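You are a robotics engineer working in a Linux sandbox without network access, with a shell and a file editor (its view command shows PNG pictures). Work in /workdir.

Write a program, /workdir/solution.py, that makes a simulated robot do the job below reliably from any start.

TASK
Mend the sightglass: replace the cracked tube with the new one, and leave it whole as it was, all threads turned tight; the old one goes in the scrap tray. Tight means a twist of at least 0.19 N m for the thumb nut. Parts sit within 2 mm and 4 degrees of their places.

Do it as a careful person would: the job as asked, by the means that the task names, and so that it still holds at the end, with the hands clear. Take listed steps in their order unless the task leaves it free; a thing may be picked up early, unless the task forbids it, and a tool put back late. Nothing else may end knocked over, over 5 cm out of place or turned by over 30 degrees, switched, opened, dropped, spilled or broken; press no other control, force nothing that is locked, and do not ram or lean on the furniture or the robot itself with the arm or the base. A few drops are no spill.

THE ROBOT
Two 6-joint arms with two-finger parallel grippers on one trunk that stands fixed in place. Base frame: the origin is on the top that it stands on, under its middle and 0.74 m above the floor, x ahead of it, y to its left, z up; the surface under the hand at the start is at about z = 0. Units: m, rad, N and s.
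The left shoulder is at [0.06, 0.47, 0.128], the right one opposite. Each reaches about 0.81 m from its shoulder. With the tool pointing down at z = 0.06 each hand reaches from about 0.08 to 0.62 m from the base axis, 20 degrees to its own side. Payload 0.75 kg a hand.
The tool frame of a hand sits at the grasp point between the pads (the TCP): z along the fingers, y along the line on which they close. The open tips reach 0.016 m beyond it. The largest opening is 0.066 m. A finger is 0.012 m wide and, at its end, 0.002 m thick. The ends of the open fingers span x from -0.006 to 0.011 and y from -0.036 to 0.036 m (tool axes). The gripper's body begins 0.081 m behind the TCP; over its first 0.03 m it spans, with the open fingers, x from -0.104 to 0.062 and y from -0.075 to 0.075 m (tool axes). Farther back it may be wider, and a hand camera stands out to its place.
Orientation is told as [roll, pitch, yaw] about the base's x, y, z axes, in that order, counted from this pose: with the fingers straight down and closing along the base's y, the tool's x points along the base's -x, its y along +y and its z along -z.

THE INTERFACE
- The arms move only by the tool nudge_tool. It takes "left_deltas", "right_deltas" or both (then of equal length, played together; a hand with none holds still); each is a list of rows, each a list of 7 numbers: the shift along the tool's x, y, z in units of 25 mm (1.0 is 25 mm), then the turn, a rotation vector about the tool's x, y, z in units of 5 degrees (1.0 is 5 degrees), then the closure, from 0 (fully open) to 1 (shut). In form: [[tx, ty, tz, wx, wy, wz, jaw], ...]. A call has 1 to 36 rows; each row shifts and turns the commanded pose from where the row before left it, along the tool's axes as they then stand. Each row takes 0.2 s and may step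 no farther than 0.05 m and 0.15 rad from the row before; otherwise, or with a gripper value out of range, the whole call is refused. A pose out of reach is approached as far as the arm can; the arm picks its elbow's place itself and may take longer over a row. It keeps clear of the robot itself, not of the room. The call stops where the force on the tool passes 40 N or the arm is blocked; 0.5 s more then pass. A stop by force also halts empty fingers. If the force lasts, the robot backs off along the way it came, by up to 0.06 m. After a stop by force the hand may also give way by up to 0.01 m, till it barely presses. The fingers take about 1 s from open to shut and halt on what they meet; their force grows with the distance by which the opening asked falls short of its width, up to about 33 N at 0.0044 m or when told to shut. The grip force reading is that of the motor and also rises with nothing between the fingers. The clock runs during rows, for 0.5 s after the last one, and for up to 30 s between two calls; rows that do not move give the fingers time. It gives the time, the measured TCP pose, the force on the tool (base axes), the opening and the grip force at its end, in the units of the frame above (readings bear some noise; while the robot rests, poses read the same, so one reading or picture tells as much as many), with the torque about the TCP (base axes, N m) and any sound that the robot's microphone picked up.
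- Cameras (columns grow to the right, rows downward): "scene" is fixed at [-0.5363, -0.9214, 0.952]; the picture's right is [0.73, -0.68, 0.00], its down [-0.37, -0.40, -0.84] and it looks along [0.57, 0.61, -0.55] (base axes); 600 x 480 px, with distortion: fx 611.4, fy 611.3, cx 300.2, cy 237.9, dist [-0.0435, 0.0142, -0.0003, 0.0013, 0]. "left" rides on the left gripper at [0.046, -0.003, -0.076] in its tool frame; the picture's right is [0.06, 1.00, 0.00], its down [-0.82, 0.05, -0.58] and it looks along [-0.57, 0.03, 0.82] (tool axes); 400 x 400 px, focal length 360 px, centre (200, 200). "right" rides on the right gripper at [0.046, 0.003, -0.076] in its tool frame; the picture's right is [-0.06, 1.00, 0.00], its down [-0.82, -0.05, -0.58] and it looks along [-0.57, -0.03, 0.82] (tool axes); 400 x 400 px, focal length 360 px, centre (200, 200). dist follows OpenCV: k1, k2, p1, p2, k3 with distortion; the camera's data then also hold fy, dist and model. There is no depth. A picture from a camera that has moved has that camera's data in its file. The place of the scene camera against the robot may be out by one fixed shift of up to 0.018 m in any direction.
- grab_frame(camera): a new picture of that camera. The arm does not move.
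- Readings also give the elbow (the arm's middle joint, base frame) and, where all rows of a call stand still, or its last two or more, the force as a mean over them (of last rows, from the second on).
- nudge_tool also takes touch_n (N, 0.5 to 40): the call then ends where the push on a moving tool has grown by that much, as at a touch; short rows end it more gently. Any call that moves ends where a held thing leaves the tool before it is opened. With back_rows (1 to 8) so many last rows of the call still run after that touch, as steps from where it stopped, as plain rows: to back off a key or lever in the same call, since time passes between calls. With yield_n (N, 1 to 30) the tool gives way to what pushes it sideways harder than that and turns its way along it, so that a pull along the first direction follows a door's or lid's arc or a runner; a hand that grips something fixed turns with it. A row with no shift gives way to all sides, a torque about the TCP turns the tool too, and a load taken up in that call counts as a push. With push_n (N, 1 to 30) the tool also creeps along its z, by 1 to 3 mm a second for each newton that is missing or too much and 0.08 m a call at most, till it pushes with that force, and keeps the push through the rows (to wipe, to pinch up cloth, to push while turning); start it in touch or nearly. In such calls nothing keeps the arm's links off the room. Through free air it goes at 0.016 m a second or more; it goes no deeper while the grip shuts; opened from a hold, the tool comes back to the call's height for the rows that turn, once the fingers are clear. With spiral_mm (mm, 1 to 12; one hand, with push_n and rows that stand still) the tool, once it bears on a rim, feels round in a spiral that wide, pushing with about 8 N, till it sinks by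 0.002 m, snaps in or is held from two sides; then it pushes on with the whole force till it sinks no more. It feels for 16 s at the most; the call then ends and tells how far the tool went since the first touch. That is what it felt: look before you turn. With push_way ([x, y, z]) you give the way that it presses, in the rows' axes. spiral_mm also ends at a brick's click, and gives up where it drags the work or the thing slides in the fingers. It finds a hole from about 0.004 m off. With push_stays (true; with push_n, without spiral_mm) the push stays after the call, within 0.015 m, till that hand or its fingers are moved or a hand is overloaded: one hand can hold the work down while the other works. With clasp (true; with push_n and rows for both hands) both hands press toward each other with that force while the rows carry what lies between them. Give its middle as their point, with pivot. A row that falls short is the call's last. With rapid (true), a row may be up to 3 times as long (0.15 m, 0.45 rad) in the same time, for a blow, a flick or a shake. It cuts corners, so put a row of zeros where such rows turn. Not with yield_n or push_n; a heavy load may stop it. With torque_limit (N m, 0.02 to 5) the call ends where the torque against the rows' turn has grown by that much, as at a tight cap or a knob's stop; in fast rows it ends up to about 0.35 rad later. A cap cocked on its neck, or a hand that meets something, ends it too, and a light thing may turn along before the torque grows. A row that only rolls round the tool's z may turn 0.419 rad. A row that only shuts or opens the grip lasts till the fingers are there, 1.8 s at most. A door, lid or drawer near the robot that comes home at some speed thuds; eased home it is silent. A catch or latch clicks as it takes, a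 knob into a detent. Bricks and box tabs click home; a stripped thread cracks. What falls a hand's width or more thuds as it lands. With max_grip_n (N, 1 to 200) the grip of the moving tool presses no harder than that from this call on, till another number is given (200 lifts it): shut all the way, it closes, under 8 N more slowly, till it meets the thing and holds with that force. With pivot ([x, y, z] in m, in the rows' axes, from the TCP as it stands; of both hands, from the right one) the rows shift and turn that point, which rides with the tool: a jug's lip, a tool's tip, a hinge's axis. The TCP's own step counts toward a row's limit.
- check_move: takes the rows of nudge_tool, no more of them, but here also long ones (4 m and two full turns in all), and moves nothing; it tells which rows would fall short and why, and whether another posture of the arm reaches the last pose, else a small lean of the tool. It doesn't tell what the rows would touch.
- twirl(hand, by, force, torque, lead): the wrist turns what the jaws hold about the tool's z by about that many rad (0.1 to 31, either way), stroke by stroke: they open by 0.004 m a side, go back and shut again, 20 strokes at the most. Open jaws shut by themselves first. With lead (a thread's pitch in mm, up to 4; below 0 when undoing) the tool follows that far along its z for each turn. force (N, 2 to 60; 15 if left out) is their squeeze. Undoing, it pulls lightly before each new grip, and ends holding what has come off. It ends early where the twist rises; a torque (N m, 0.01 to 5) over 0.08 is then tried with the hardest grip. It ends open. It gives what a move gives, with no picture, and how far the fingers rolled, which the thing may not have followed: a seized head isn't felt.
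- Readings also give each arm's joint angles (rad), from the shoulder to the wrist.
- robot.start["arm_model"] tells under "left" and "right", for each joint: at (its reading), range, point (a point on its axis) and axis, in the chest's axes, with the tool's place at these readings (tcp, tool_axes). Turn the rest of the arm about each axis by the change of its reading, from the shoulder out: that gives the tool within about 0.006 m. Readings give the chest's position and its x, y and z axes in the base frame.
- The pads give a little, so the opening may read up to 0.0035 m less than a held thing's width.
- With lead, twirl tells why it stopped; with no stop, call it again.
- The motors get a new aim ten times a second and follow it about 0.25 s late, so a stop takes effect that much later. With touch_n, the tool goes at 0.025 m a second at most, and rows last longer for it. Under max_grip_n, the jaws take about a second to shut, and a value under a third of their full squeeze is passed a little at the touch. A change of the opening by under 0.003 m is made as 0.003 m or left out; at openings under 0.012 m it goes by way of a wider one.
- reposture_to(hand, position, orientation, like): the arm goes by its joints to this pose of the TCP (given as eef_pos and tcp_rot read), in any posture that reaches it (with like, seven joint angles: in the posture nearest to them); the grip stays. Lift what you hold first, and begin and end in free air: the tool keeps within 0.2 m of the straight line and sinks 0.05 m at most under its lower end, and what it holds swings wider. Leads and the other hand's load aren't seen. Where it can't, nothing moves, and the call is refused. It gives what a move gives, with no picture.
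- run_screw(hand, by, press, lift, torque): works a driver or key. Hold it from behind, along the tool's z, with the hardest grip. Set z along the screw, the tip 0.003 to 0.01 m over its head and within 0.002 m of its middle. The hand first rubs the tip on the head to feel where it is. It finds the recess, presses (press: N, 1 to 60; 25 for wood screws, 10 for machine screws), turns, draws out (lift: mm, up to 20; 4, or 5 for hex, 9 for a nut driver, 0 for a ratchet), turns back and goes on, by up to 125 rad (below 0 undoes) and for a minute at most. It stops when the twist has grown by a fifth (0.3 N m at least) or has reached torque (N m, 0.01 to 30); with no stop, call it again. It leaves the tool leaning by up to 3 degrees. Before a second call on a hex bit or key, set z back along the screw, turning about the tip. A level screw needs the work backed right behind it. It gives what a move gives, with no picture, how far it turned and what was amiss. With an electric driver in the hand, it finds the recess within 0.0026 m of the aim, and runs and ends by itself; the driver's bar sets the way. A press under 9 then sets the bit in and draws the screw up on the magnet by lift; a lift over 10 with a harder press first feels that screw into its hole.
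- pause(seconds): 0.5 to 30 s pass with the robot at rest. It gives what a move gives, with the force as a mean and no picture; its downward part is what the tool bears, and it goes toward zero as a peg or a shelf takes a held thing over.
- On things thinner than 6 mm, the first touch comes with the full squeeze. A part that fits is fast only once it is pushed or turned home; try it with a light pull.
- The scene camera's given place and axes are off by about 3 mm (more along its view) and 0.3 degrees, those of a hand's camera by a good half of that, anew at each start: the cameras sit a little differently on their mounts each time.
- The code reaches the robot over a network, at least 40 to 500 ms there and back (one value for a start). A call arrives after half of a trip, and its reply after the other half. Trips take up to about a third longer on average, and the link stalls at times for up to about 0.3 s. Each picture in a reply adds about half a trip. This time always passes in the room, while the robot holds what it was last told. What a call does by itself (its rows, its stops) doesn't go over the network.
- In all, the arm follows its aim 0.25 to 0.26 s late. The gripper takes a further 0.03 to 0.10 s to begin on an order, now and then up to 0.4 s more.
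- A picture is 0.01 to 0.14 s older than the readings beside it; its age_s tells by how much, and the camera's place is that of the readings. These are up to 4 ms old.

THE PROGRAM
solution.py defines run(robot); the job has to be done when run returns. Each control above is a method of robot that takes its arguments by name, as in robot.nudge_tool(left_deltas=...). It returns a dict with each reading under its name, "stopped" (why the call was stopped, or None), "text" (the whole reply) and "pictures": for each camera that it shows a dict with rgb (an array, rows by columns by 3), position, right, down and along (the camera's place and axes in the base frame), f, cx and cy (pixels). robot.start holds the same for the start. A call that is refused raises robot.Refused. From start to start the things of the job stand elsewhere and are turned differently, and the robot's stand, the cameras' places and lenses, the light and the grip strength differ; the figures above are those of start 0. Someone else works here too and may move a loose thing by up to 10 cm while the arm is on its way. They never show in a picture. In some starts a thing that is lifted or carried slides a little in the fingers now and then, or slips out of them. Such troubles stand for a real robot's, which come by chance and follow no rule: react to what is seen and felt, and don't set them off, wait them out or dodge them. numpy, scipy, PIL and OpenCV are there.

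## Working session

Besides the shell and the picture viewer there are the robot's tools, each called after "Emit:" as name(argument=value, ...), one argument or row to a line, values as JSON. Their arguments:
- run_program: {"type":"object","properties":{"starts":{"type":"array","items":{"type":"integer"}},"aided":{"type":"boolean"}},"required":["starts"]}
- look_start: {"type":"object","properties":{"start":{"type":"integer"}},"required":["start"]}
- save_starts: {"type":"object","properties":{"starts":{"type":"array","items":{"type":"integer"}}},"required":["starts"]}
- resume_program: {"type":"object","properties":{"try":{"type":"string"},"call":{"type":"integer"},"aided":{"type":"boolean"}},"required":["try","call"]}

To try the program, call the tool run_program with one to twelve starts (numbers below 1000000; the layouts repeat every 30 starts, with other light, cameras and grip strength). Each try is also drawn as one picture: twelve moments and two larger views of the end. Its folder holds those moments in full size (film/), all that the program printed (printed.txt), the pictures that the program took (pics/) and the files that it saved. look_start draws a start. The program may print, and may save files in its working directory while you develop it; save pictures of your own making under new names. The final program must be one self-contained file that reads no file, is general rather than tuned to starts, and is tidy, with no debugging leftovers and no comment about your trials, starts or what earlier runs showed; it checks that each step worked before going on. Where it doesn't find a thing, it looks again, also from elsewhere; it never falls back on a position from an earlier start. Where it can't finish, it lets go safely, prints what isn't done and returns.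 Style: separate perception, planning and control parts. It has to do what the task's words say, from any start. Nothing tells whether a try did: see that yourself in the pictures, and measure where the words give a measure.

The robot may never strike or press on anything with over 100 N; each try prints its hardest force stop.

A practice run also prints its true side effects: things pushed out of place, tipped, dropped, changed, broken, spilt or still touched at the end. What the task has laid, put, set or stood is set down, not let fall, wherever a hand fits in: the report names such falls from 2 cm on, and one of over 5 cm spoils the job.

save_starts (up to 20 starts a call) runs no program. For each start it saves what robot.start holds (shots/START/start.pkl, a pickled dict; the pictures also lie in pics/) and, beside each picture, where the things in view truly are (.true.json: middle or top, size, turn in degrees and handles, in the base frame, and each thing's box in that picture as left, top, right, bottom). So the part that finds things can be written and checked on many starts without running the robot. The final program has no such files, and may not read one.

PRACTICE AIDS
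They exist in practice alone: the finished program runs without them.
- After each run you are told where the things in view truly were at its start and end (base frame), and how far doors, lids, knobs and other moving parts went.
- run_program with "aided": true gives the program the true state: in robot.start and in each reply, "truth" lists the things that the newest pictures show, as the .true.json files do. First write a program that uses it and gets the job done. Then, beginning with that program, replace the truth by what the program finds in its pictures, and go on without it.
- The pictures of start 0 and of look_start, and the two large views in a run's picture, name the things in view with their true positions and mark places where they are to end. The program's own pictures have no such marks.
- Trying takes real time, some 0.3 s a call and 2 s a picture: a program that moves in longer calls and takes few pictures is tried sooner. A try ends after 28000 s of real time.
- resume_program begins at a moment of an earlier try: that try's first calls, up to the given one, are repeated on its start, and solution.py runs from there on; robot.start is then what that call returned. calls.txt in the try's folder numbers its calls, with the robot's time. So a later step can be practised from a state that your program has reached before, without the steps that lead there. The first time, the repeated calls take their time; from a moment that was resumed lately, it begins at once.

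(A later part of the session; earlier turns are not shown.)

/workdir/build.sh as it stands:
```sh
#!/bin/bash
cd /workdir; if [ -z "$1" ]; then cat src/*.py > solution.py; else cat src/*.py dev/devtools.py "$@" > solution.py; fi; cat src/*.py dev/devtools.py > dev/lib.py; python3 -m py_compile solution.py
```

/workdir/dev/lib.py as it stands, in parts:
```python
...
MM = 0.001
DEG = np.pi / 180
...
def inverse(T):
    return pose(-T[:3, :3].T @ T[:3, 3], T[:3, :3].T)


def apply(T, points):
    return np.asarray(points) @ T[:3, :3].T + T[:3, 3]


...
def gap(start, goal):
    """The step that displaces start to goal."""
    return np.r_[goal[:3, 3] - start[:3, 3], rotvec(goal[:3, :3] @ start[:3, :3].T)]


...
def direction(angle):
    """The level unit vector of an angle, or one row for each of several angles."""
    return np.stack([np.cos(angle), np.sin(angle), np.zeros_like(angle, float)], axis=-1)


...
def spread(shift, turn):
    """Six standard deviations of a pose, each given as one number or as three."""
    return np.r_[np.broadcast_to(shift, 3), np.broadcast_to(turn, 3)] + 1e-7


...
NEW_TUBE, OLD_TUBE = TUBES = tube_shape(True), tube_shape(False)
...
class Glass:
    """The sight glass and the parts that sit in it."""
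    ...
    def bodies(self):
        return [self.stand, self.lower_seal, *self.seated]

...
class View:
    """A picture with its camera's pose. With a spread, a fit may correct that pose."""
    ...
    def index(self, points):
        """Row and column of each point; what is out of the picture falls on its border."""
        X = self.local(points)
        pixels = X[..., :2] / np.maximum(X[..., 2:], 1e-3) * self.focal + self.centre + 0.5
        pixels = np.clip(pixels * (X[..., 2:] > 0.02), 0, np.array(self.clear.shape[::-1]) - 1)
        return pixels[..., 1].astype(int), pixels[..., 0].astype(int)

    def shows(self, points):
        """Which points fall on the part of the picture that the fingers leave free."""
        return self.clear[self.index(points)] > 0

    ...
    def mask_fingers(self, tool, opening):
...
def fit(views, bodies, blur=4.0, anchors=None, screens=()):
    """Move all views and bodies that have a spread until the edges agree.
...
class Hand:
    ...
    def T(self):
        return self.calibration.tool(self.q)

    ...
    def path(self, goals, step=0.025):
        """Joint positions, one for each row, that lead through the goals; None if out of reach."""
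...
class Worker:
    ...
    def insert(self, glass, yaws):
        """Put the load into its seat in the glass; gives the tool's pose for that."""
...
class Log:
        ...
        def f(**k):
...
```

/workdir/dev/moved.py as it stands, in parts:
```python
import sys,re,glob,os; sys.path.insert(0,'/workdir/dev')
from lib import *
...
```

Emit:
run_program(
  starts=[276,285,286,287,288,289,291,292,360,365],
  aided=true,
)

```text
start 276: the program ran to its end; ended at 1430 s after 862 calls; force stops 0; side effects: none; picture: runs/168_start276/film.png
truly, at the start (base frame, m): new tube middle [0.13, 0.277, 0.038], turned -169.0 degrees; top flange middle [0.12, 0.11, 0.152], turned -90.0 degrees; thumb nut middle [0.164, 0.11, 0.164], turned -90.0 degrees; thumb nut middle [0.098, 0.148, 0.164], turned -90.0 degrees; thumb nut middle [0.098, 0.072, 0.164], turned -90.0 degrees; cracked tube middle [0.12, 0.11, 0.099], turned -90.0 degrees; leaflet middle [0.433, 0.25, 0.133], turned -88.0 degrees
truly, at the end (base frame, m): rubber seal middle [0.121, 0.11, 0.063], turned -92.0 degrees; new tube middle [0.12, 0.11, 0.099], turned 178.0 degrees; rubber seal middle [0.121, 0.111, 0.134], turned -92.0 degrees; top flange middle [-0.031, 0.26, 0.017], turned -90.0 degrees; thumb nut middle [-0.111, 0.171, 0.018], turned -37.0 degrees; thumb nut middle [-0.131, 0.321, 0.018], turned -57.0 degrees; cracked tube middle [0.139, -0.062, 0.038], turned -89.0 degrees; leaflet middle [0.433, 0.25, 0.133], turned -88.0 degrees; can bell middle [-0.15, 0.09, 0.015], turned -77.0 degrees; scrap tray middle [0.013, -0.22, 0.02], turned -106.0 degrees
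[247] RES old w6.9 ('wob', False, (0.099, 0))
[309] RES old w5.8 ('plain', False, (0.099, 0))
[439] RES old w5.8 ('wob', True, (0.122, 2)) back 1.6/51 ('wob', True, (0.12, 1)) back 0.9/14
[465] RES old w5.8 ('plain', False, (0.099, 0))
[522] RES final 0.099
[730] RES new w6.7 ('plain', False, (0.099, 0))
[789] RES new w6.9 ('wob', False, (0.099, 0))
[837] RES new w6.9 ('plain', False, (0.099, 0))

start 285: the program ran to its end; ended at 1415 s after 795 calls; force stops 0; side effects: none; picture: runs/168_start285/film.png
truly, at the start (base frame, m): new tube middle [0.248, 0.438, 0.038], turned 176.0 degrees; top flange middle [0.17, 0.11, 0.152], turned -90.0 degrees; thumb nut middle [0.214, 0.11, 0.164], turned -90.0 degrees; thumb nut middle [0.148, 0.148, 0.164], turned -90.0 degrees; thumb nut middle [0.148, 0.072, 0.164], turned -90.0 degrees; cracked tube middle [0.17, 0.11, 0.099], turned -90.0 degrees; scrap tray top [0.086, -0.194, 0.004], turned -64.0 degrees; leaflet middle [0.437, 0.276, 0.133], turned -108.0 degrees
truly, at the end (base frame, m): rubber seal middle [0.17, 0.11, 0.063], turned -98.0 degrees; new tube middle [0.17, 0.11, 0.099], turned 112.0 degrees; rubber seal middle [0.17, 0.109, 0.134], turned -97.0 degrees; top flange middle [0.188, 0.29, 0.017], turned -90.0 degrees; thumb nut middle [-0.022, 0.174, 0.018], turned -30.0 degrees; thumb nut middle [-0.054, 0.245, 0.018], turned -37.0 degrees; thumb nut middle [-0.106, 0.305, 0.018], turned -65.0 degrees; cracked tube middle [0.201, -0.05, 0.038], turned -95.0 degrees; scrap tray top [0.086, -0.194, 0.004], turned -64.0 degrees; leaflet middle [0.437, 0.276, 0.133], turned -108.0 degrees; can bell middle [-0.1, 0.09, 0.015], turned -77.0 degrees; scrap tray middle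 [0.086, -0.194, 0.02], turned -64.0 degrees
[253] RES old w6.8 ('wob', False, (0.099, 0))
[308] RES old w6.1 ('plain', False, (0.099, 0))
[362] RES old w6.1 ('wob', False, (0.099, 0))
[414] RES old w6.1 ('plain', False, (0.099, 0))
[466] RES final 0.099
[662] RES new w6.5 ('plain', False, (0.099, 0))
[715] RES new w6.5 ('wob', False, (0.099, 0))
[773] RES new w6.5 ('plain', False, (0.099, 0))

start 286: the program ran to its end; ended at 1299 s after 728 calls; force stops 4, the hardest at 44 N; side effects: sg seal is still touched; sg tube old is still touched; picture: runs/168_start286/film.png
truly, at the start (base frame, m): rubber seal middle [0.17, 0.01, 0.063], turned -90.0 degrees; new tube middle [0.324, 0.223, 0.038], turned -162.0 degrees; top flange middle [0.17, 0.01, 0.152], turned -90.0 degrees; thumb nut middle [0.214, 0.01, 0.164], turned -90.0 degrees; thumb nut middle [0.148, 0.048, 0.164], turned -90.0 degrees; thumb nut middle [0.148, -0.028, 0.164], turned -90.0 degrees; cracked tube middle [0.17, 0.01, 0.099], turned -90.0 degrees; scrap tray top [0.135, -0.196, 0.004], turned -61.0 degrees; scrap tray middle [0.135, -0.196, 0.02], turned -61.0 degrees; leaflet middle [0.478, 0.268, 0.133], turned -88.0 degrees
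truly, at the end (base frame, m): rubber seal middle [0.22, 0.258, 0.006], turned -55.0 degrees; new tube middle [0.324, 0.223, 0.038], turned -162.0 degrees; rubber seal middle [0.281, 0.388, 0.082], turned -1.0 degrees; top flange middle [0.115, 0.226, 0.017], turned -90.0 degrees; thumb nut middle [0.169, 0.34, 0.018], turned 6.0 degrees; thumb nut middle [0.004, 0.189, 0.018], turned -17.0 degrees; thumb nut middle [-0.026, 0.258, 0.018], turned -48.0 degrees; cracked tube middle [0.276, 0.364, 0.056], turned 0.0 degrees; scrap tray top [0.135, -0.196, 0.004], turned -61.0 degrees; leaflet middle [0.478, 0.268, 0.133], turned -88.0 degrees; scrap tray middle [0.135, -0.196, 0.02], turned -61.0 degrees
[263] RES old w7.0 ('wob', False, (0.101, 6))
[311]   hold upper seal [-0.44  0.52 -3.16  0.43 -6.22 -0.02] NOTE slid
[395] NOTE seated upper seal False 0.29 TRUE [0.166, 0.016] foot 0.116 tilt 152
[468] RES old w9.5 ('plain', True, (0.121, 1)) back -0.7/13 ('wob', True, (0.121, 6)) back 2.0/11 ('wob', True, (0.119, 9)) back 1.6/16
[472] NOTE seated upper seal False 0.59 TRUE [0.168, 0.015] foot 0.126 tilt 160
[525] RES old w9.1 ('wob', True, (0.126, 15)) back -1.9/13 ('wob', True, (0.127, 20)) back -1.3/14
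[609] RES old w8.8 ('plain', True, (0.128, 15)) back -0.3/18 ('wob', True, (0.123, 15)) back 0.3/12 ('wob', True, (0.122, 14)) back 0.8/15
[613] NOTE seated upper seal False 0.57 TRUE [0.167, 0.014] foot 0.129 tilt 166
[632] RES final 0.126
[662]   hold upper seal [-5.85  0.52 16.02  0.05 -3.83 -0.  ] NOTE slid
[728] FAILED Unfinished('the upper seal cannot be put down')

start 287: the program ran to its end; ended at 1231 s after 823 calls; force stops 0; side effects: none; picture: runs/168_start287/film.png
truly, at the start (base frame, m): new tube middle [0.189, 0.287, 0.038], turned -165.0 degrees; top flange middle [0.17, 0.11, 0.152], turned -90.0 degrees; thumb nut middle [0.214, 0.11, 0.164], turned -90.0 degrees; thumb nut middle [0.148, 0.148, 0.164], turned -90.0 degrees; thumb nut middle [0.148, 0.072, 0.164], turned -90.0 degrees; cracked tube middle [0.17, 0.11, 0.099], turned -90.0 degrees; scrap tray top [0.324, -0.083, 0.004], turned -74.0 degrees; leaflet middle [0.365, 0.287, 0.133], turned -84.0 degrees
truly, at the end (base frame, m): rubber seal middle [0.169, 0.109, 0.063], turned -90.0 degrees; new tube middle [0.169, 0.108, 0.099], turned -180.0 degrees; rubber seal middle [0.169, 0.108, 0.134], turned -120.0 degrees; top flange middle [0.009, 0.232, 0.017], turned -74.0 degrees; thumb nut middle [-0.101, 0.191, 0.018], turned -45.0 degrees; thumb nut middle [0.118, 0.252, 0.018], turned -50.0 degrees; thumb nut middle [-0.03, 0.141, 0.018], turned -63.0 degrees; cracked tube middle [0.149, -0.058, 0.038], turned -103.0 degrees; scrap tray top [0.324, -0.083, 0.004], turned -74.0 degrees; scrap tray middle [0.324, -0.083, 0.02], turned -74.0 degrees; leaflet middle [0.365, 0.287, 0.133], turned -84.0 degrees; can bell middle [-0.1, 0.09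, 0.015], turned -77.0 degrees
[269] RES old w7.0 ('wob', False, (0.099, 0))
[310] RES old w5.8 ('plain', False, (0.099, 0))
[356] RES old w6.0 ('wob', False, (0.099, 0))
[474] RES old w5.8 ('plain', True, (0.119, 2)) back -0.4/48 ('wob', False, (0.099, 0))
[514] RES final 0.099
[518]   hold upper seal [ 0.58  0.5  -4.46  0.88  0.05  0.  ] NOTE slid
[563]   hold cracked tube [-3.49  0.62 -0.74 -0.45 -3.03  0.02] NOTE slid
[702] RES new w7.0 ('plain', False, (0.099, 0))
[741] RES new w7.0 ('wob', False, (0.099, 0))
[778] NOTE seated upper seal False 0.83 TRUE [0.168, 0.109] foot 0.129 tilt 180
[801] RES new w7.0 ('plain', False, (0.099, 0))
[823] NOTE seated upper seal False 0.82 TRUE [0.169, 0.108] foot 0.129 tilt 180

start 288: the program ran to its end; ended at 1324 s after 950 calls; force stops 0; side effects: none; picture: runs/168_start288/film.png
truly, at the start (base frame, m): rubber seal middle [0.12, 0.11, 0.063], turned -90.0 degrees; new tube middle [0.065, 0.303, 0.038], turned 127.0 degrees; top flange middle [0.12, 0.11, 0.152], turned -90.0 degrees; thumb nut middle [0.164, 0.11, 0.164], turned -90.0 degrees; thumb nut middle [0.098, 0.148, 0.164], turned -90.0 degrees; thumb nut middle [0.098, 0.072, 0.164], turned -90.0 degrees; cracked tube middle [0.12, 0.11, 0.099], turned -90.0 degrees; scrap tray top [0.261, -0.081, 0.004], turned -124.0 degrees; leaflet middle [0.375, 0.312, 0.133], turned -75.0 degrees
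truly, at the end (base frame, m): rubber seal middle [0.119, 0.11, 0.063], turned -89.0 degrees; new tube middle [0.119, 0.11, 0.099], turned 93.0 degrees; rubber seal middle [0.12, 0.109, 0.134], turned -118.0 degrees; top flange middle [-0.045, 0.219, 0.017], turned -105.0 degrees; thumb nut middle [0.187, 0.267, 0.018], turned 9.0 degrees; thumb nut middle [0.126, 0.258, 0.018], turned -57.0 degrees; thumb nut middle [0.227, 0.228, 0.018], turned 23.0 degrees; cracked tube middle [0.154, -0.042, 0.038], turned -87.0 degrees; scrap tray top [0.261, -0.081, 0.004], turned -124.0 degrees; scrap tray middle [0.261, -0.081, 0.02], turned -124.0 degrees; can bell middle [-0.15, 0.09, 0.015], turned -77.0 degrees; leaflet middle [0.375, 0.312, 0.133], turned -75.0 degrees
[249] RES old w7.0 ('wob', False, (0.099, 0))
[389] RES old w5.9 ('plain', True, (0.122, 3)) back 1.3/11 ('wob', True, (0.121, 1)) back -0.4/56 ('wob', False, (0.099, 0))
[421] NOTE seated upper seal False 0.76 TRUE [0.119, 0.112] foot 0.129 tilt 180
[437] RES old w5.9 ('wob', False, (0.099, 0))
[468] NOTE seated upper seal False 0.76 TRUE [0.119, 0.112] foot 0.129 tilt 180
[552] RES old w5.9 ('plain', True, (0.121, 2)) back -0.2/11 ('wob', True, (0.119, 1)) back 0.1/16 ('wob', True, (0.119, 2)) back 0.2/19
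[556] NOTE seated upper seal False 0.83 TRUE [0.12, 0.112] foot 0.129 tilt 180
[574] RES final 0.099
[715] NOTE near miss 5 at 50/79 ends 39 16 insert
[794] RES new w7.0 ('plain', True, (0.12, 2)) back -0.7/15 ('wob', False, (0.099, 0))
[855] RES new w7.0 ('wob', False, (0.099, 0))
[913] RES new w7.0 ('plain', False, (0.099, 0))

start 289: the program ran to its end; ended at 1440 s after 943 calls; force stops 0; side effects: none; picture: runs/168_start289/film.png
truly, at the start (base frame, m): new tube middle [0.18, 0.397, 0.038], turned 94.0 degrees; top flange middle [0.17, 0.11, 0.152], turned -90.0 degrees; thumb nut middle [0.214, 0.11, 0.164], turned -90.0 degrees; thumb nut middle [0.148, 0.148, 0.164], turned -90.0 degrees; thumb nut middle [0.148, 0.072, 0.164], turned -90.0 degrees; cracked tube middle [0.17, 0.11, 0.099], turned -90.0 degrees; scrap tray top [0.129, -0.194, 0.004], turned -79.0 degrees; leaflet middle [0.38, 0.432, 0.133], turned -79.0 degrees
truly, at the end (base frame, m): rubber seal middle [0.169, 0.109, 0.063], turned -88.0 degrees; new tube middle [0.17, 0.109, 0.099], turned 3.0 degrees; rubber seal middle [0.174, 0.12, 0.133], turned 132.0 degrees; top flange middle [0.01, 0.243, 0.017], turned -89.0 degrees; thumb nut middle [0.2, 0.279, 0.018], turned 13.0 degrees; thumb nut middle [0.35, 0.112, 0.018], turned -81.0 degrees; cracked tube middle [0.305, -0.012, 0.038], turned -74.0 degrees; scrap tray top [0.129, -0.194, 0.004], turned -79.0 degrees; can bell middle [-0.1, 0.09, 0.015], turned -77.0 degrees; leaflet middle [0.38, 0.432, 0.133], turned -79.0 degrees; scrap tray middle [0.129, -0.194, 0.02], turned -79.0 degrees
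[260] RES old w6.8 ('wob', False, (0.099, 0))
[391] RES old w5.8 ('plain', True, (0.121, 2)) back 0.1/12 ('wob', True, (0.119, 1)) back 0.1/38 ('wob', True, (0.119, 1)) back 0.2/15
[416] RES old w5.8 ('wob', False, (0.099, 0))
[460] NOTE seated upper seal False 0.78 TRUE [0.171, 0.113] foot 0.129 tilt 180
[479] RES old w5.8 ('plain', False, (0.099, 0))
[516] NOTE seated upper seal False 0.78 TRUE [0.172, 0.112] foot 0.129 tilt 180
[535] RES final 0.099
[674] NOTE seated new tube False 0.75 TRUE [0.169, 0.111] foot 0.061 tilt 0
[725] NOTE dropped upper seal [168.09 111.09 159.32] [([0.252, 0.287, 0.025], 86)]
[733] NOTE on glass False [168.09 111.09   0.  ] tilt 1.2074182697257333e-06
[865]   hold upper seal [-2.47  1.1  -5.73  0.17 -5.9  -0.01] NOTE slid
[871]   hold upper seal [-0.57  0.56 -1.68  0.17 -5.82 -0.01] NOTE slid
[878]   hold upper seal [ 0.75  1.06 -4.    0.26 -2.31 -0.  ] NOTE slid
[887]   hold upper seal [-4.65 -0.13 18.24 -0.02  1.73 -0.  ] NOTE slid
[943] FAILED Unfinished('the upper seal could not be gripped')

start 291: the program ran to its end; ended at 1620 s after 1028 calls; force stops 0; side effects: none; picture: runs/168_start291/film.png
truly, at the start (base frame, m): new tube middle [0.166, 0.247, 0.038], turned -177.0 degrees; top flange middle [0.17, 0.11, 0.152], turned -90.0 degrees; thumb nut middle [0.214, 0.11, 0.164], turned -90.0 degrees; thumb nut middle [0.148, 0.148, 0.164], turned -90.0 degrees; thumb nut middle [0.148, 0.072, 0.164], turned -90.0 degrees; cracked tube middle [0.17, 0.11, 0.099], turned -90.0 degrees; scrap tray top [0.261, -0.157, 0.004], turned -57.0 degrees; leaflet middle [0.405, 0.292, 0.133], turned -97.0 degrees; scrap tray middle [0.261, -0.157, 0.02], turned -57.0 degrees
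truly, at the end (base frame, m): rubber seal middle [0.17, 0.109, 0.064], turned -87.0 degrees; new tube middle [0.177, 0.113, 0.101], turned 108.0 degrees; rubber seal middle [0.189, 0.122, 0.133], turned -106.0 degrees; top flange middle [0.008, 0.229, 0.017], turned -105.0 degrees; thumb nut middle [0.23, 0.327, 0.018], turned 8.0 degrees; thumb nut middle [-0.103, 0.19, 0.018], turned -33.0 degrees; cracked tube middle [0.237, -0.023, 0.038], turned -105.0 degrees; scrap tray top [0.261, -0.157, 0.004], turned -57.0 degrees; leaflet middle [0.405, 0.292, 0.133], turned -97.0 degrees; scrap tray middle [0.261, -0.157, 0.02], turned -57.0 degrees; can bell middle [-0.1, 0.09, 0.015], turned -77.0 degrees
[264] RES old w7.0 ('wob', False, (0.099, 0))
[544] RES old w5.9 ('plain', True, (0.119, 1)) back -0.6/12 ('wob', True, (0.119, 5)) back 4.8/106 ('wob', True, (0.12, 5)) back 0.5/87
[548] NOTE seated upper seal False 0.80 TRUE [0.172, 0.11] foot 0.128 tilt 176
[628] RES old w5.9 ('wob', True, (0.121, 6)) back -0.1/57 ('wob', False, (0.099, 0))
[663] NOTE seated upper seal False 0.77 TRUE [0.171, 0.112] foot 0.129 tilt 180
[681] RES old w6.2 ('plain', False, (0.099, 0))
[716] NOTE seated upper seal False 0.77 TRUE [0.171, 0.112] foot 0.129 tilt 180
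[732] RES final 0.099
[997] RES new w6.6 ('plain', True, (0.123, 3)) back 2.1/11 ('wob', True, (0.122, 5)) back 2.4/32 ('wob', True, (0.124, 8)) back 2.3/24
[1001] NOTE seated upper seal False 0.26 TRUE [0.188, 0.12] foot 0.115 tilt 156
[1028] FAILED Unfinished('the upper seal could not be gripped')

start 292: the program ran to its end; ended at 1547 s after 942 calls; force stops 0; side effects: none; picture: runs/168_start292/film.png
truly, at the start (base frame, m): new tube middle [-0.006, 0.256, 0.038], turned -114.0 degrees; top flange middle [0.17, 0.11, 0.152], turned -90.0 degrees; thumb nut middle [0.214, 0.11, 0.164], turned -90.0 degrees; thumb nut middle [0.148, 0.148, 0.164], turned -90.0 degrees; thumb nut middle [0.148, 0.072, 0.164], turned -90.0 degrees; cracked tube middle [0.17, 0.11, 0.099], turned -90.0 degrees; scrap tray top [0.317, -0.196, 0.004], turned -51.0 degrees; leaflet middle [0.413, 0.362, 0.133], turned -96.0 degrees; scrap tray middle [0.317, -0.196, 0.02], turned -51.0 degrees
truly, at the end (base frame, m): rubber seal middle [0.171, 0.111, 0.063], turned -91.0 degrees; new tube middle [0.171, 0.112, 0.099], turned -62.0 degrees; rubber seal middle [0.17, 0.112, 0.134], turned -152.0 degrees; top flange middle [0.195, 0.288, 0.017], turned -136.0 degrees; thumb nut middle [-0.085, 0.292, 0.018], turned -70.0 degrees; thumb nut middle [0.105, 0.251, 0.018], turned -29.0 degrees; thumb nut middle [0.024, 0.189, 0.018], turned 77.0 degrees; cracked tube middle [0.261, -0.032, 0.038], turned -91.0 degrees; scrap tray top [0.317, -0.196, 0.004], turned -51.0 degrees; can bell middle [-0.1, 0.09, 0.015], turned -77.0 degrees; leaflet middle [0.413, 0.362, 0.133], turned -96.0 degrees; scrap tray middle [0.317, -0.196, 0.02], turned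 -51.0 degrees
[273] RES old w7.0 ('wob', False, (0.099, 0))
[320] RES old w6.1 ('plain', False, (0.099, 0))
[357] NOTE seated upper seal False 0.81 TRUE [0.17, 0.108] foot 0.129 tilt 180
[378] RES old w5.8 ('wob', False, (0.099, 0))
[439] RES old w5.8 ('plain', False, (0.099, 0))
[460] NOTE seated upper seal False 0.82 TRUE [0.169, 0.108] foot 0.129 tilt 180
[481] RES final 0.101
[506] NOTE leaning (np.float64(7.191803940005865), np.float64(0.8282197650273049)) 0.587764310278178
[533] NOTE cling
[779] RES new w7.0 ('plain', True, (0.12, 1)) back -0.9/11 ('wob', True, (0.12, 1)) back -0.4/11 ('wob', False, (0.099, 0))
[819] NOTE seated upper seal False 0.78 TRUE [0.173, 0.111] foot 0.129 tilt 180
[838] RES new w6.7 ('wob', False, (0.099, 0))
[861] NOTE seated upper seal False 0.81 TRUE [0.172, 0.112] foot 0.129 tilt 180
[903] RES new w7.0 ('plain', True, (0.122, 1)) back -0.1/12 ('wob', False, (0.099, 0))

start 360: the program ran to its end; ended at 1250 s after 862 calls; force stops 0; side effects: none; picture: runs/168_start360/film.png
truly, at the start (base frame, m): new tube middle [0.271, 0.253, 0.038], turned 127.0 degrees; top flange middle [0.22, 0.11, 0.152], turned -90.0 degrees; thumb nut middle [0.264, 0.11, 0.164], turned -90.0 degrees; thumb nut middle [0.198, 0.148, 0.164], turned -90.0 degrees; thumb nut middle [0.198, 0.072, 0.164], turned -90.0 degrees; cracked tube middle [0.22, 0.11, 0.099], turned -90.0 degrees; scrap tray top [0.143, -0.185, 0.004], turned -78.0 degrees; leaflet middle [0.513, 0.299, 0.133], turned -92.0 degrees
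truly, at the end (base frame, m): rubber seal middle [0.22, 0.111, 0.063], turned -109.0 degrees; new tube middle [0.22, 0.111, 0.099], turned 93.0 degrees; rubber seal middle [0.22, 0.112, 0.134], turned -117.0 degrees; top flange middle [0.054, 0.242, 0.017], turned -104.0 degrees; thumb nut middle [0.175, 0.27, 0.018], turned -50.0 degrees; thumb nut middle [-0.055, 0.284, 0.018], turned -79.0 degrees; cracked tube middle [0.112, -0.062, 0.038], turned -106.0 degrees; scrap tray top [0.143, -0.185, 0.004], turned -78.0 degrees; scrap tray middle [0.143, -0.185, 0.02], turned -78.0 degrees; leaflet middle [0.513, 0.299, 0.133], turned -92.0 degrees
[258] RES old w6.8 ('wob', False, (0.099, 0))
[321] RES old w5.9 ('plain', False, (0.099, 0))
[377] RES old w5.7 ('wob', False, (0.099, 0))
[417] RES old w5.9 ('plain', False, (0.099, 0))
[475] RES final 0.099
[704] RES new w6.8 ('plain', True, (0.121, 0)) back -0.7/19 ('wob', True, (0.119, 2)) back -0.7/17 ('wob', False, (0.099, 0))
[743] NOTE seated upper seal False 0.81 TRUE [0.22, 0.112] foot 0.129 tilt 180
[762] RES new w6.8 ('wob', False, (0.099, 0))
[803] NOTE seated upper seal False 0.81 TRUE [0.221, 0.112] foot 0.129 tilt 180
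[821] RES new w6.8 ('plain', False, (0.099, 0))
[862] NOTE seated upper seal False 0.80 TRUE [0.22, 0.112] foot 0.129 tilt 180

start 365: the program ran to its end; ended at 1127 s after 669 calls; force stops 0; side effects: none; picture: runs/168_start365/film.png
truly, at the start (base frame, m): new tube middle [0.015, 0.102, 0.038], turned 33.0 degrees; top flange middle [0.17, 0.11, 0.152], turned -90.0 degrees; thumb nut middle [0.214, 0.11, 0.164], turned -90.0 degrees; thumb nut middle [0.148, 0.148, 0.164], turned -90.0 degrees; thumb nut middle [0.148, 0.072, 0.164], turned -90.0 degrees; cracked tube middle [0.17, 0.11, 0.099], turned -90.0 degrees; scrap tray top [0.198, -0.226, 0.004], turned -66.0 degrees; leaflet middle [0.453, 0.317, 0.133], turned -81.0 degrees; scrap tray middle [0.198, -0.226, 0.02], turned -66.0 degrees
truly, at the end (base frame, m): rubber seal middle [0.164, 0.112, 0.066], turned -93.0 degrees; new tube middle [0.015, 0.102, 0.038], turned 33.0 degrees; rubber seal middle [0.157, 0.126, 0.126], turned -120.0 degrees; top flange middle [0.194, 0.292, 0.017], turned -90.0 degrees; thumb nut middle [-0.026, 0.192, 0.018], turned -32.0 degrees; thumb nut middle [-0.048, 0.27, 0.018], turned -51.0 degrees; thumb nut middle [0.272, 0.385, 0.018], turned 41.0 degrees; cracked tube middle [0.169, 0.111, 0.102], turned -93.0 degrees; scrap tray top [0.198, -0.226, 0.004], turned -66.0 degrees; can bell middle [-0.1, 0.09, 0.015], turned -77.0 degrees; leaflet middle [0.453, 0.317, 0.133], turned -81.0 degrees; scrap tray middle [0.198, -0.226, 0.02], turned -66.0 degrees
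[274] RES old w6.8 ('wob', False, (0.099, 0))
[321] RES old w5.9 ('plain', False, (0.099, 0))
[377] RES old w5.9 ('wob', False, (0.099, 0))
[607] RES old w5.7 ('plain', True, (0.122, 2)) back 2.1/13 ('wob', True, (0.121, 4)) back 2.3/62 ('wob', True, (0.119, 3)) back 6.9/81
[630] NOTE seated upper seal False 0.46 TRUE [0.165, 0.117] foot 0.107 tilt 135
[669] FAILED Unfinished('the upper seal could not be gripped')
```

```bash
cd /workdir && ./build.sh && cat > /tmp/q5.py <<'E'
import sys,glob,pickle; sys.path.insert(0,'/workdir/dev')
from lib import *
S={d.split('/')[-2][-3:]:pickle.load(open(d,'rb')) for d in sorted(glob.glob('/workdir/runs/168_*/snaps.pkl'))}
R={}
def amber(view,seal):
    eye=apply(inverse(seal.T),view.T[:3,3]); away=np.arctan2(-eye[1],-eye[0])
    P=np.concatenate([apply(seal.T,r*direction(away+np.arange(-70,71,4)*DEG)+(0,0,.008)) for r in (.0135,.015)])
    P=P[view.shows(P)]
    if not len(P): return -1,0
    hsv=cv2.cvtColor(view.rgb,cv2.COLOR_RGB2HSV)[view.index(P)].astype(float)
    return np.mean((hsv[:,1]>90)&(2*hsv[:,0]>15)&(2*hsv[:,0]<55)),len(P)
for k,v in S.items():
    for i,c in enumerate(v):
        if not c['tube']: continue
        g=Glass(c['stand'],NEW_TUBE if c['new'] else OLD_TUBE); seal=g.upper_seal; tube=g.tube
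        g.seated=[tube]
        view=View(c['pic'],c['cam'],spread(0.7*MM,0.15*DEG)); view.mask_fingers(c['T'],c['w'])
        seal.T=c['T']@c['hold']; am=amber(view,seal)
        tube.spread=spread((1.5*MM,1.5*MM,MM),(.5*DEG,.5*DEG,0)); home=tube.T
        fit([view],g.bodies(),5.0,screens=[seal])
        came=c['tube'][0][2]>.104
        R.setdefault((c['new'],i%2,came),[]).append('%.2f/%+.0f/a%.1f(%d)'%(tube.support,gap(home,tube.T)[2]*1e3,*am))
for k in sorted(R): print('new' if k[0] else 'old',[13.5,20.5][k[1]],'CAME' if k[2] else 'stay',' '.join(sorted(R[k])),'\n')
E
python3 /tmp/q5.py
```

```text
old 13.5 stay 0.60/+1/a1.0(16) 0.67/+1/a0.6(16) 0.74/+0/a0.9(14) 0.75/+0/a1.0(10) 0.77/+0/a0.2(18) 0.78/+1/a0.2(12) 0.78/+1/a1.0(16) 0.79/+0/a0.7(16) 0.79/+0/a0.8(16) 0.79/+0/a0.9(16) 0.80/+0/a0.0(16) 0.80/+0/a1.0(14) 0.80/+1/a0.7(12) 0.81/+0/a0.0(14) 0.81/+0/a0.1(17) 0.81/+0/a0.9(14) 0.81/+0/a1.0(13) 0.81/+0/a1.0(18) 0.81/+1/a0.4(14) 0.81/+1/a0.7(14) 0.82/+0/a0.3(14) 0.82/+0/a0.3(18) 0.82/+0/a0.9(14) 0.82/+0/a0.9(16) 0.82/+0/a1.0(14) 0.83/+0/a0.0(16) 0.83/+0/a0.8(16) 0.83/+1/a0.2(18) 0.84/+0/a0.7(16) 0.84/+0/a0.8(16) 0.84/+0/a0.9(14) 0.85/+0/a0.8(17) 

old 13.5 CAME 0.25/-0/a1.0(10) 0.30/-1/a1.0(10) 0.34/-0/a1.0(18) 0.35/-0/a1.0(10) 0.38/+0/a1.0(14) 0.40/+0/a1.0(14) 0.40/+0/a1.0(14) 0.41/+0/a1.0(18) 0.54/+0/a0.9(16) 0.55/-1/a1.0(12) 0.58/-0/a0.9(16) 0.59/+0/a0.8(16) 0.59/+0/a0.9(17) 0.59/+1/a0.9(16) 0.60/+0/a1.0(14) 0.61/+1/a1.0(14) 0.63/+0/a1.0(16) 0.63/+0/a1.0(16) 0.63/-0/a0.7(18) 0.64/-0/a0.8(16) 0.65/+1/a1.0(17) 0.66/+0/a0.8(18) 0.68/+0/a1.0(16) 0.68/+1/a0.9(14) 0.68/-0/a0.8(16) 0.71/+1/a0.9(16) 

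old 20.5 stay 0.63/-0/a1.0(16) 0.69/+1/a0.2(10) 0.75/+0/a0.0(14) 0.77/+0/a0.0(16) 0.77/+0/a0.0(16) 0.77/+0/a0.0(16) 0.78/+0/a0.0(12) 0.78/+0/a0.0(16) 0.78/+0/a0.2(14) 0.79/+0/a0.0(14) 0.79/+0/a0.0(16) 0.79/+0/a0.0(18) 0.79/+1/a0.0(16) 0.80/+0/a0.0(16) 0.80/+1/a0.0(14) 0.80/-0/a0.0(18) 0.81/+0/a0.0(13) 0.81/+0/a0.0(14) 0.81/+0/a0.0(14) 0.81/+0/a0.0(14) 0.81/+0/a0.0(16) 0.81/+0/a0.0(16) 0.81/+0/a0.0(18) 0.81/+0/a0.1(14) 0.81/+0/a0.4(14) 0.82/+0/a0.0(12) 0.82/+0/a0.0(16) 0.82/+0/a0.0(16) 0.82/+0/a0.0(17) 0.83/+1/a0.0(14) 0.84/+0/a0.0(18) 0.86/+0/a0.0(17) 

old 20.5 CAME 0.11/-0/a1.0(10) 0.33/-0/a1.0(18) 0.35/+0/a1.0(14) 0.37/-0/a1.0(14) 0.38/+0/a1.0(18) 0.39/-1/a1.0(10) 0.40/+1/a1.0(14) 0.45/+0/a1.0(16) 0.48/-0/a1.0(10) 0.50/+0/a0.9(16) 0.50/+0/a1.0(14) 0.50/-0/a0.8(16) 0.52/+0/a1.0(17) 0.53/+0/a0.8(16) 0.53/-0/a1.0(16) 0.54/-0/a0.9(16) 0.58/-0/a0.8(16) 0.60/+0/a0.8(16) 0.60/+1/a1.0(12) 0.60/-0/a0.9(17) 0.60/-0/a1.0(16) 0.63/+0/a0.7(18) 0.63/-0/a0.8(18) 0.65/-0/a1.0(14) 0.66/+0/a1.0(16) 0.69/+0/a0.9(14) 

new 13.5 stay 0.73/+1/a0.0(12) 0.73/+1/a0.0(14) 0.73/+1/a0.0(14) 0.74/+1/a0.0(12) 0.74/+1/a0.0(13) 0.74/+1/a0.0(16) 0.74/+1/a0.0(16) 0.74/+1/a0.0(16) 0.75/+1/a0.0(16) 0.75/+1/a0.0(16) 0.75/+1/a0.0(16) 0.76/+1/a0.0(14) 0.76/+1/a0.0(16) 0.76/+1/a0.0(17) 0.76/+1/a0.0(19) 0.77/+1/a0.0(15) 0.78/+1/a0.0(14) 0.78/+1/a0.0(18) 

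new 13.5 CAME 0.38/+0/a0.0(18) 0.38/+1/a0.0(13) 0.38/-1/a0.0(19) 0.39/-0/a0.0(16) 0.39/-2/a0.0(16) 0.40/+1/a0.0(12) 0.40/+1/a0.0(19) 0.44/-0/a0.0(16) 0.47/+1/a0.0(12) 

new 20.5 stay 0.71/+1/a0.0(14) 0.72/+1/a0.0(14) 0.72/+1/a0.0(16) 0.72/+1/a0.0(16) 0.72/+1/a0.0(19) 0.73/+1/a0.0(16) 0.73/+1/a0.0(16) 0.73/+1/a0.0(16) 0.74/+1/a0.0(12) 0.74/+1/a0.0(15) 0.74/+1/a0.0(16) 0.74/+1/a0.0(16) 0.74/+1/a0.0(17) 0.74/+1/a0.0(18) 0.75/+1/a0.0(12) 0.75/+1/a0.0(13) 0.76/+1/a0.0(14) 0.76/+1/a0.0(14) 

new 20.5 CAME 0.30/+0/a0.0(16) 0.44/+1/a0.0(16) 0.52/-1/a0.0(19) 0.55/+0/a0.0(13) 0.56/+1/a0.0(16) 0.56/-1/a0.0(12) 0.56/-1/a0.0(18) 0.57/-1/a0.0(12) 0.58/-1/a0.0(19) 
```

```bash
cd /workdir && grep -n "" runs/168_start289/say.txt | awk -F'[][]' '$2>=690 && $2<=945' | grep -v "fit \(_fit\|fit\)" | cut -c1-210 | grep -v "descend\|  fit find_on\|CENTRE" | head -70; grep -c . runs/168_start289/say.txt
```

```text
261:[694]   fit sight b:0.72/270 new_tub:0.76/322 view[0.1  0.09 0.07 0.01 0.01 0.04] body[ 0.68  0.18 -0.08 -0.31 -0.22 -0.  ]
264:[699]   fit sight b:0.73/273 new_tub:0.74/338 view[-0.01  0.09  0.13  0.    0.01  0.02] body[ 0.53  0.21 -0.04 -0.27 -0.21 -0.  ]
266:[702] release   t1078 p [167.38 111.09 172.35] yaw-121  w57.8 Fz-5 Tz-0.01 
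267:[706]   fit sight b:0.69/295 new_tub:0.76/304 view[ 0.04  0.14 -0.27  0.05  0.09 -0.07] body[ 0.07 -0.22  1.01 -0.08 -0.03  0.  ]
269:[706]  seated new tube True 0.76 TRUE [0.17, 0.11] foot 0.061 tilt 0
270:[706] ===== put_seal_on
277:[710] locate ['upper seal'] True t1088 p [-95.92 181.55 110.15] yaw-134  w66.0 Fz4 Tz0.03 TRUE [-0.109, 0.198] foot 0.0 tilt 180
279:[721] grasp ['upper seal'] True t1106 p [-96.26 184.11  22.32] yaw-135  w6.8 Fz7 Tz0.00 TRUE [-0.108, 0.198] foot 0.0 tilt 180
280:[725] NOTE dropped upper seal [168.09 111.09 159.32] [([0.252, 0.287, 0.025], 86)]
284:[733] NOTE on glass False [168.09 111.09   0.  ] tilt 1.2074182697257333e-06
291:[737] locate ['upper seal'] True t1129 p [129.46 177.69 225.69] yaw-60  w66.0 Fz4 Tz0.03 TRUE [0.17, 0.11] foot 0.058 tilt 0
292:[737] NOTE seek upper seal [168.09 111.09   0.  ] [206.51  17.49  -0.01]
299:[741] locate ['upper seal'] False t1135 p [215.9   -4.46 117.69] yaw-150  w66.0 Fz4 Tz0.03 
306:[745] locate ['upper seal'] False t1139 p [273.76  56.83 213.98] yaw-150  w66.0 Fz-4 Tz-0.02 TRUE [0.17, 0.11] foot 0.058 tilt 0
313:[749] locate ['upper seal'] False t1144 p [206.89 -24.96 227.12] yaw-90  w66.0 Fz-6 Tz-0.03 
320:[753] locate ['upper seal'] False t1148 p [ 85.15  91.45 210.87] yaw-90  w66.0 Fz2 Tz0.03 TRUE [0.17, 0.11] foot 0.058 tilt 0
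327:[757] locate ['upper seal'] False t1153 p [287.92  87.51 216.92] yaw-60  w66.0 Fz-6 Tz0.06 
334:[761] locate ['upper seal'] False t1158 p [169.03 203.43 217.49] yaw-60  w66.0 Fz4 Tz-0.02 TRUE [0.17, 0.11] foot 0.058 tilt 0
341:[765] locate ['upper seal'] False t1163 p [ 86.69 -23.18 218.88] yaw-90  w66.0 Fz-2 Tz0.04 
348:[769] locate ['upper seal'] False t1168 p [ 86.64 211.94 218.7 ] yaw-90  w66.0 Fz3 Tz0.08 TRUE [0.17, 0.11] foot 0.058 tilt 0
355:[773] locate ['upper seal'] False t1172 p [284.49 205.61 217.  ] yaw-60  w66.0 Fz-3 Tz0.03 TRUE [0.17, 0.11] foot 0.058 tilt 0
362:[777] locate ['upper seal'] True t1177 p [171.28 322.97 221.09] yaw-60  w66.0 Fz3 Tz-0.03 TRUE [0.228, 0.305] foot 0.0 tilt 0
363:[777] NOTE seek upper seal [206.51  17.49  -0.01] [227.32 304.3    0.12]
370:[781] locate ['upper seal'] True t1184 p [205.28 312.76 110.44] yaw75  w66.0 Fz-3 Tz-0.02 TRUE [0.228, 0.305] foot 0.0 tilt 0
372:[791] grasp ['upper seal'] True t1201 p [207.93 313.02  21.59] yaw75  w2.0 Fz3 Tz0.01 TRUE [0.229, 0.305] foot 0.0 tilt 0
373:[800]   fit find_hold b:0.58/147 body[-0.02 -1.85 -0.19 -0.22  0.   -0.  ]
374:[800]   fit find_hold b:0.57/152 body[-1.   -0.9   2.24  0.03 -2.46  0.  ]
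375:[800]   fit find_hold b:0.60/150 body[-0.84 -1.36  2.59 -0.03 -1.57 -0.  ]
376:[800]   fit find_hold b:0.57/152 body[-0.9  -0.83  5.02 -0.   -2.25  0.  ]
377:[800]   hold upper seal [-0.02 -1.85 -0.19 -0.22  0.   -0.  ] 
380:[817] press  True t1246 p [-76.32 201.5   21.23] yaw-135 miss [-0.68  0.24 20.86 -0.    0.09 -0.1 ] w2.0 Fz13 Tz-0.03 TRUE [-0.09, 0.217] foot 0.0 tilt 0
381:[820] release   t1250 p [-76.14 203.32  55.65] yaw-135  w22.1 Fz-7 Tz-0.05 
382:[820] set_down  True t1250 p [-76.14 203.32  55.65] yaw-135  w22.1 Fz-7 Tz-0.05 
389:[826] locate ['upper seal'] True t1257 p [-77.1  218.92  67.61] yaw-1  w65.6 Fz4 Tz-0.13 TRUE [-0.09, 0.217] foot 0.0 tilt 0
392:[842] press  True t1287 p [-75.4  220.23  33.28] yaw-1 miss [-0.11  0.96  2.16  0.06  0.01 -0.24] w21.1 Fz10 Tz-0.14 
399:[854] locate ['upper seal'] True t1312 p [-86.86 211.9  111.89] yaw120  w66.0 Fz-1 Tz-0.02 TRUE [-0.062, 0.217] foot -0.002 tilt 168
401:[860] grasp ['upper seal'] True t1324 p [-83.04 213.26  23.89] yaw120  w5.8 Fz6 Tz0.02 TRUE [-0.063, 0.218] foot -0.002 tilt 167
402:[865]   fit find_hold b:0.43/148 body[-1.2  -0.11 -0.16  0.16  0.09 -0.  ]
403:[865]   fit find_hold b:0.52/147 body[ 0.49  1.1  -2.98  0.17 -1.9   0.  ]
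404:[865]   fit find_hold b:0.44/147 body[ 0.31 -0.04 -0.12  0.17  0.35  0.  ]
405:[865]   fit find_hold b:0.48/163 body[-1.16  2.09 -5.65  0.41 -0.41  0.  ]
406:[865]   hold upper seal [-2.47  1.1  -5.73  0.17 -5.9  -0.01] NOTE slid
407:[865]   fit sight b:0.70/133 new_tub:0.70/193 view[-0.14 -0.26 -0.28  0.12  0.03  0.05] body[-0.01 -0.3   0.97  0.12  0.13  0.  ]
409:[871]   fit find_hold b:0.48/152 body[ 0.23  0.31 -0.6   0.28 -0.15  0.  ]
410:[871]   fit find_hold b:0.57/148 body[-0.01  0.56 -1.78  0.17 -1.82 -0.  ]
411:[871]   fit find_hold b:0.47/137 body[ 0.73  0.3  -1.48 -0.06  0.27  0.  ]
412:[871]   fit find_hold b:0.48/139 body[-0.23  0.34  1.34 -0.08  0.36  0.  ]
413:[871]   hold upper seal [-0.57  0.56 -1.68  0.17 -5.82 -0.01] NOTE slid
414:[871]   fit sight b:0.73/139 new_tub:0.57/144 view[-0.1  -0.12  0.19  0.11  0.03  0.02] body[ 0.32  0.16  0.01  0.01 -0.29 -0.  ]
416:[875]   fit find_hold b:0.52/161 body[ 0.28  0.68 -0.48  0.18  0.06 -0.  ]
417:[875]   fit find_hold b:0.52/136 body[-0.57 -0.04  1.08  0.02 -0.46  0.  ]
418:[875]   fit find_hold b:0.52/160 body[ 0.25  0.58 -1.61  0.18 -0.27 -0.  ]
419:[875]   fit find_hold b:0.50/160 body[ 0.13  0.53 -4.52  0.12 -0.88 -0.  ]
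420:[875]   hold upper seal [ 0.28  0.68 -0.48  0.18  0.06 -0.  ] 
421:[875]   fit sight b:0.70/190 new_tub:0.66/60 view[-0.04  0.08  0.01  0.1  -0.    0.02] body[ 0.33  0.26 -0.04 -0.19 -0.18 -0.  ]
423:[878]   fit find_hold b:0.50/164 body[ 0.13  0.09 -0.25  0.2  -0.07  0.  ]
424:[878]   fit find_hold b:0.51/166 body[ 0.19  0.28 -0.64  0.27 -0.73  0.  ]
425:[878]   fit find_hold b:0.53/137 body[-0.27 -0.53  0.36  0.03 -0.94 -0.  ]
426:[878]   fit find_hold b:0.56/179 body[-0.05  1.06 -1.04  0.26 -0.31 -0.  ]
427:[878]   hold upper seal [ 0.75  1.06 -4.    0.26 -2.31 -0.  ] NOTE slid
428:[878]   fit sight b:0.67/200 new_tub:0.66/57 view[-0.05 -0.2   0.14  0.04 -0.01  0.03] body[-0.02  0.37 -0.15 -0.13 -0.03 -0.  ]
430:[881]   fit find_hold b:0.57/184 body[ 0.41  0.63 -0.95  0.15  0.16 -0.  ]
431:[881]   fit find_hold b:0.57/188 body[ 0.64  0.91 -1.79  0.23  0.01  0.  ]
432:[881]   fit find_hold b:0.57/174 body[-0.08  0.03 -1.24  0.13 -0.55  0.  ]
433:[881]   fit find_hold b:0.57/180 body[ 0.67 -0.02 -3.71  0.1   0.15  0.  ]
434:[881]   hold upper seal [ 0.41  0.63 -0.95  0.15  0.16 -0.  ] 
435:[881]   fit sight b:0.69/198 new_tub:0.65/64 view[-0.1  -0.03  0.08  0.    0.03  0.08] body[ 0.08  0.46  0.28 -0.12 -0.06  0.  ]
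437:[884]   fit find_hold b:0.35/181 body[-0.13 -0.5   0.24  0.02 -0.01 -0.  ]
438:[884]   fit find_hold b:0.41/176 body[-0.39 -0.16  0.88  0.1  -1.18  0.  ]
439:[884]   fit find_hold b:0.41/181 body[ 0.04  0.47 -0.07  0.05 -1.01 -0.  ]
466
```

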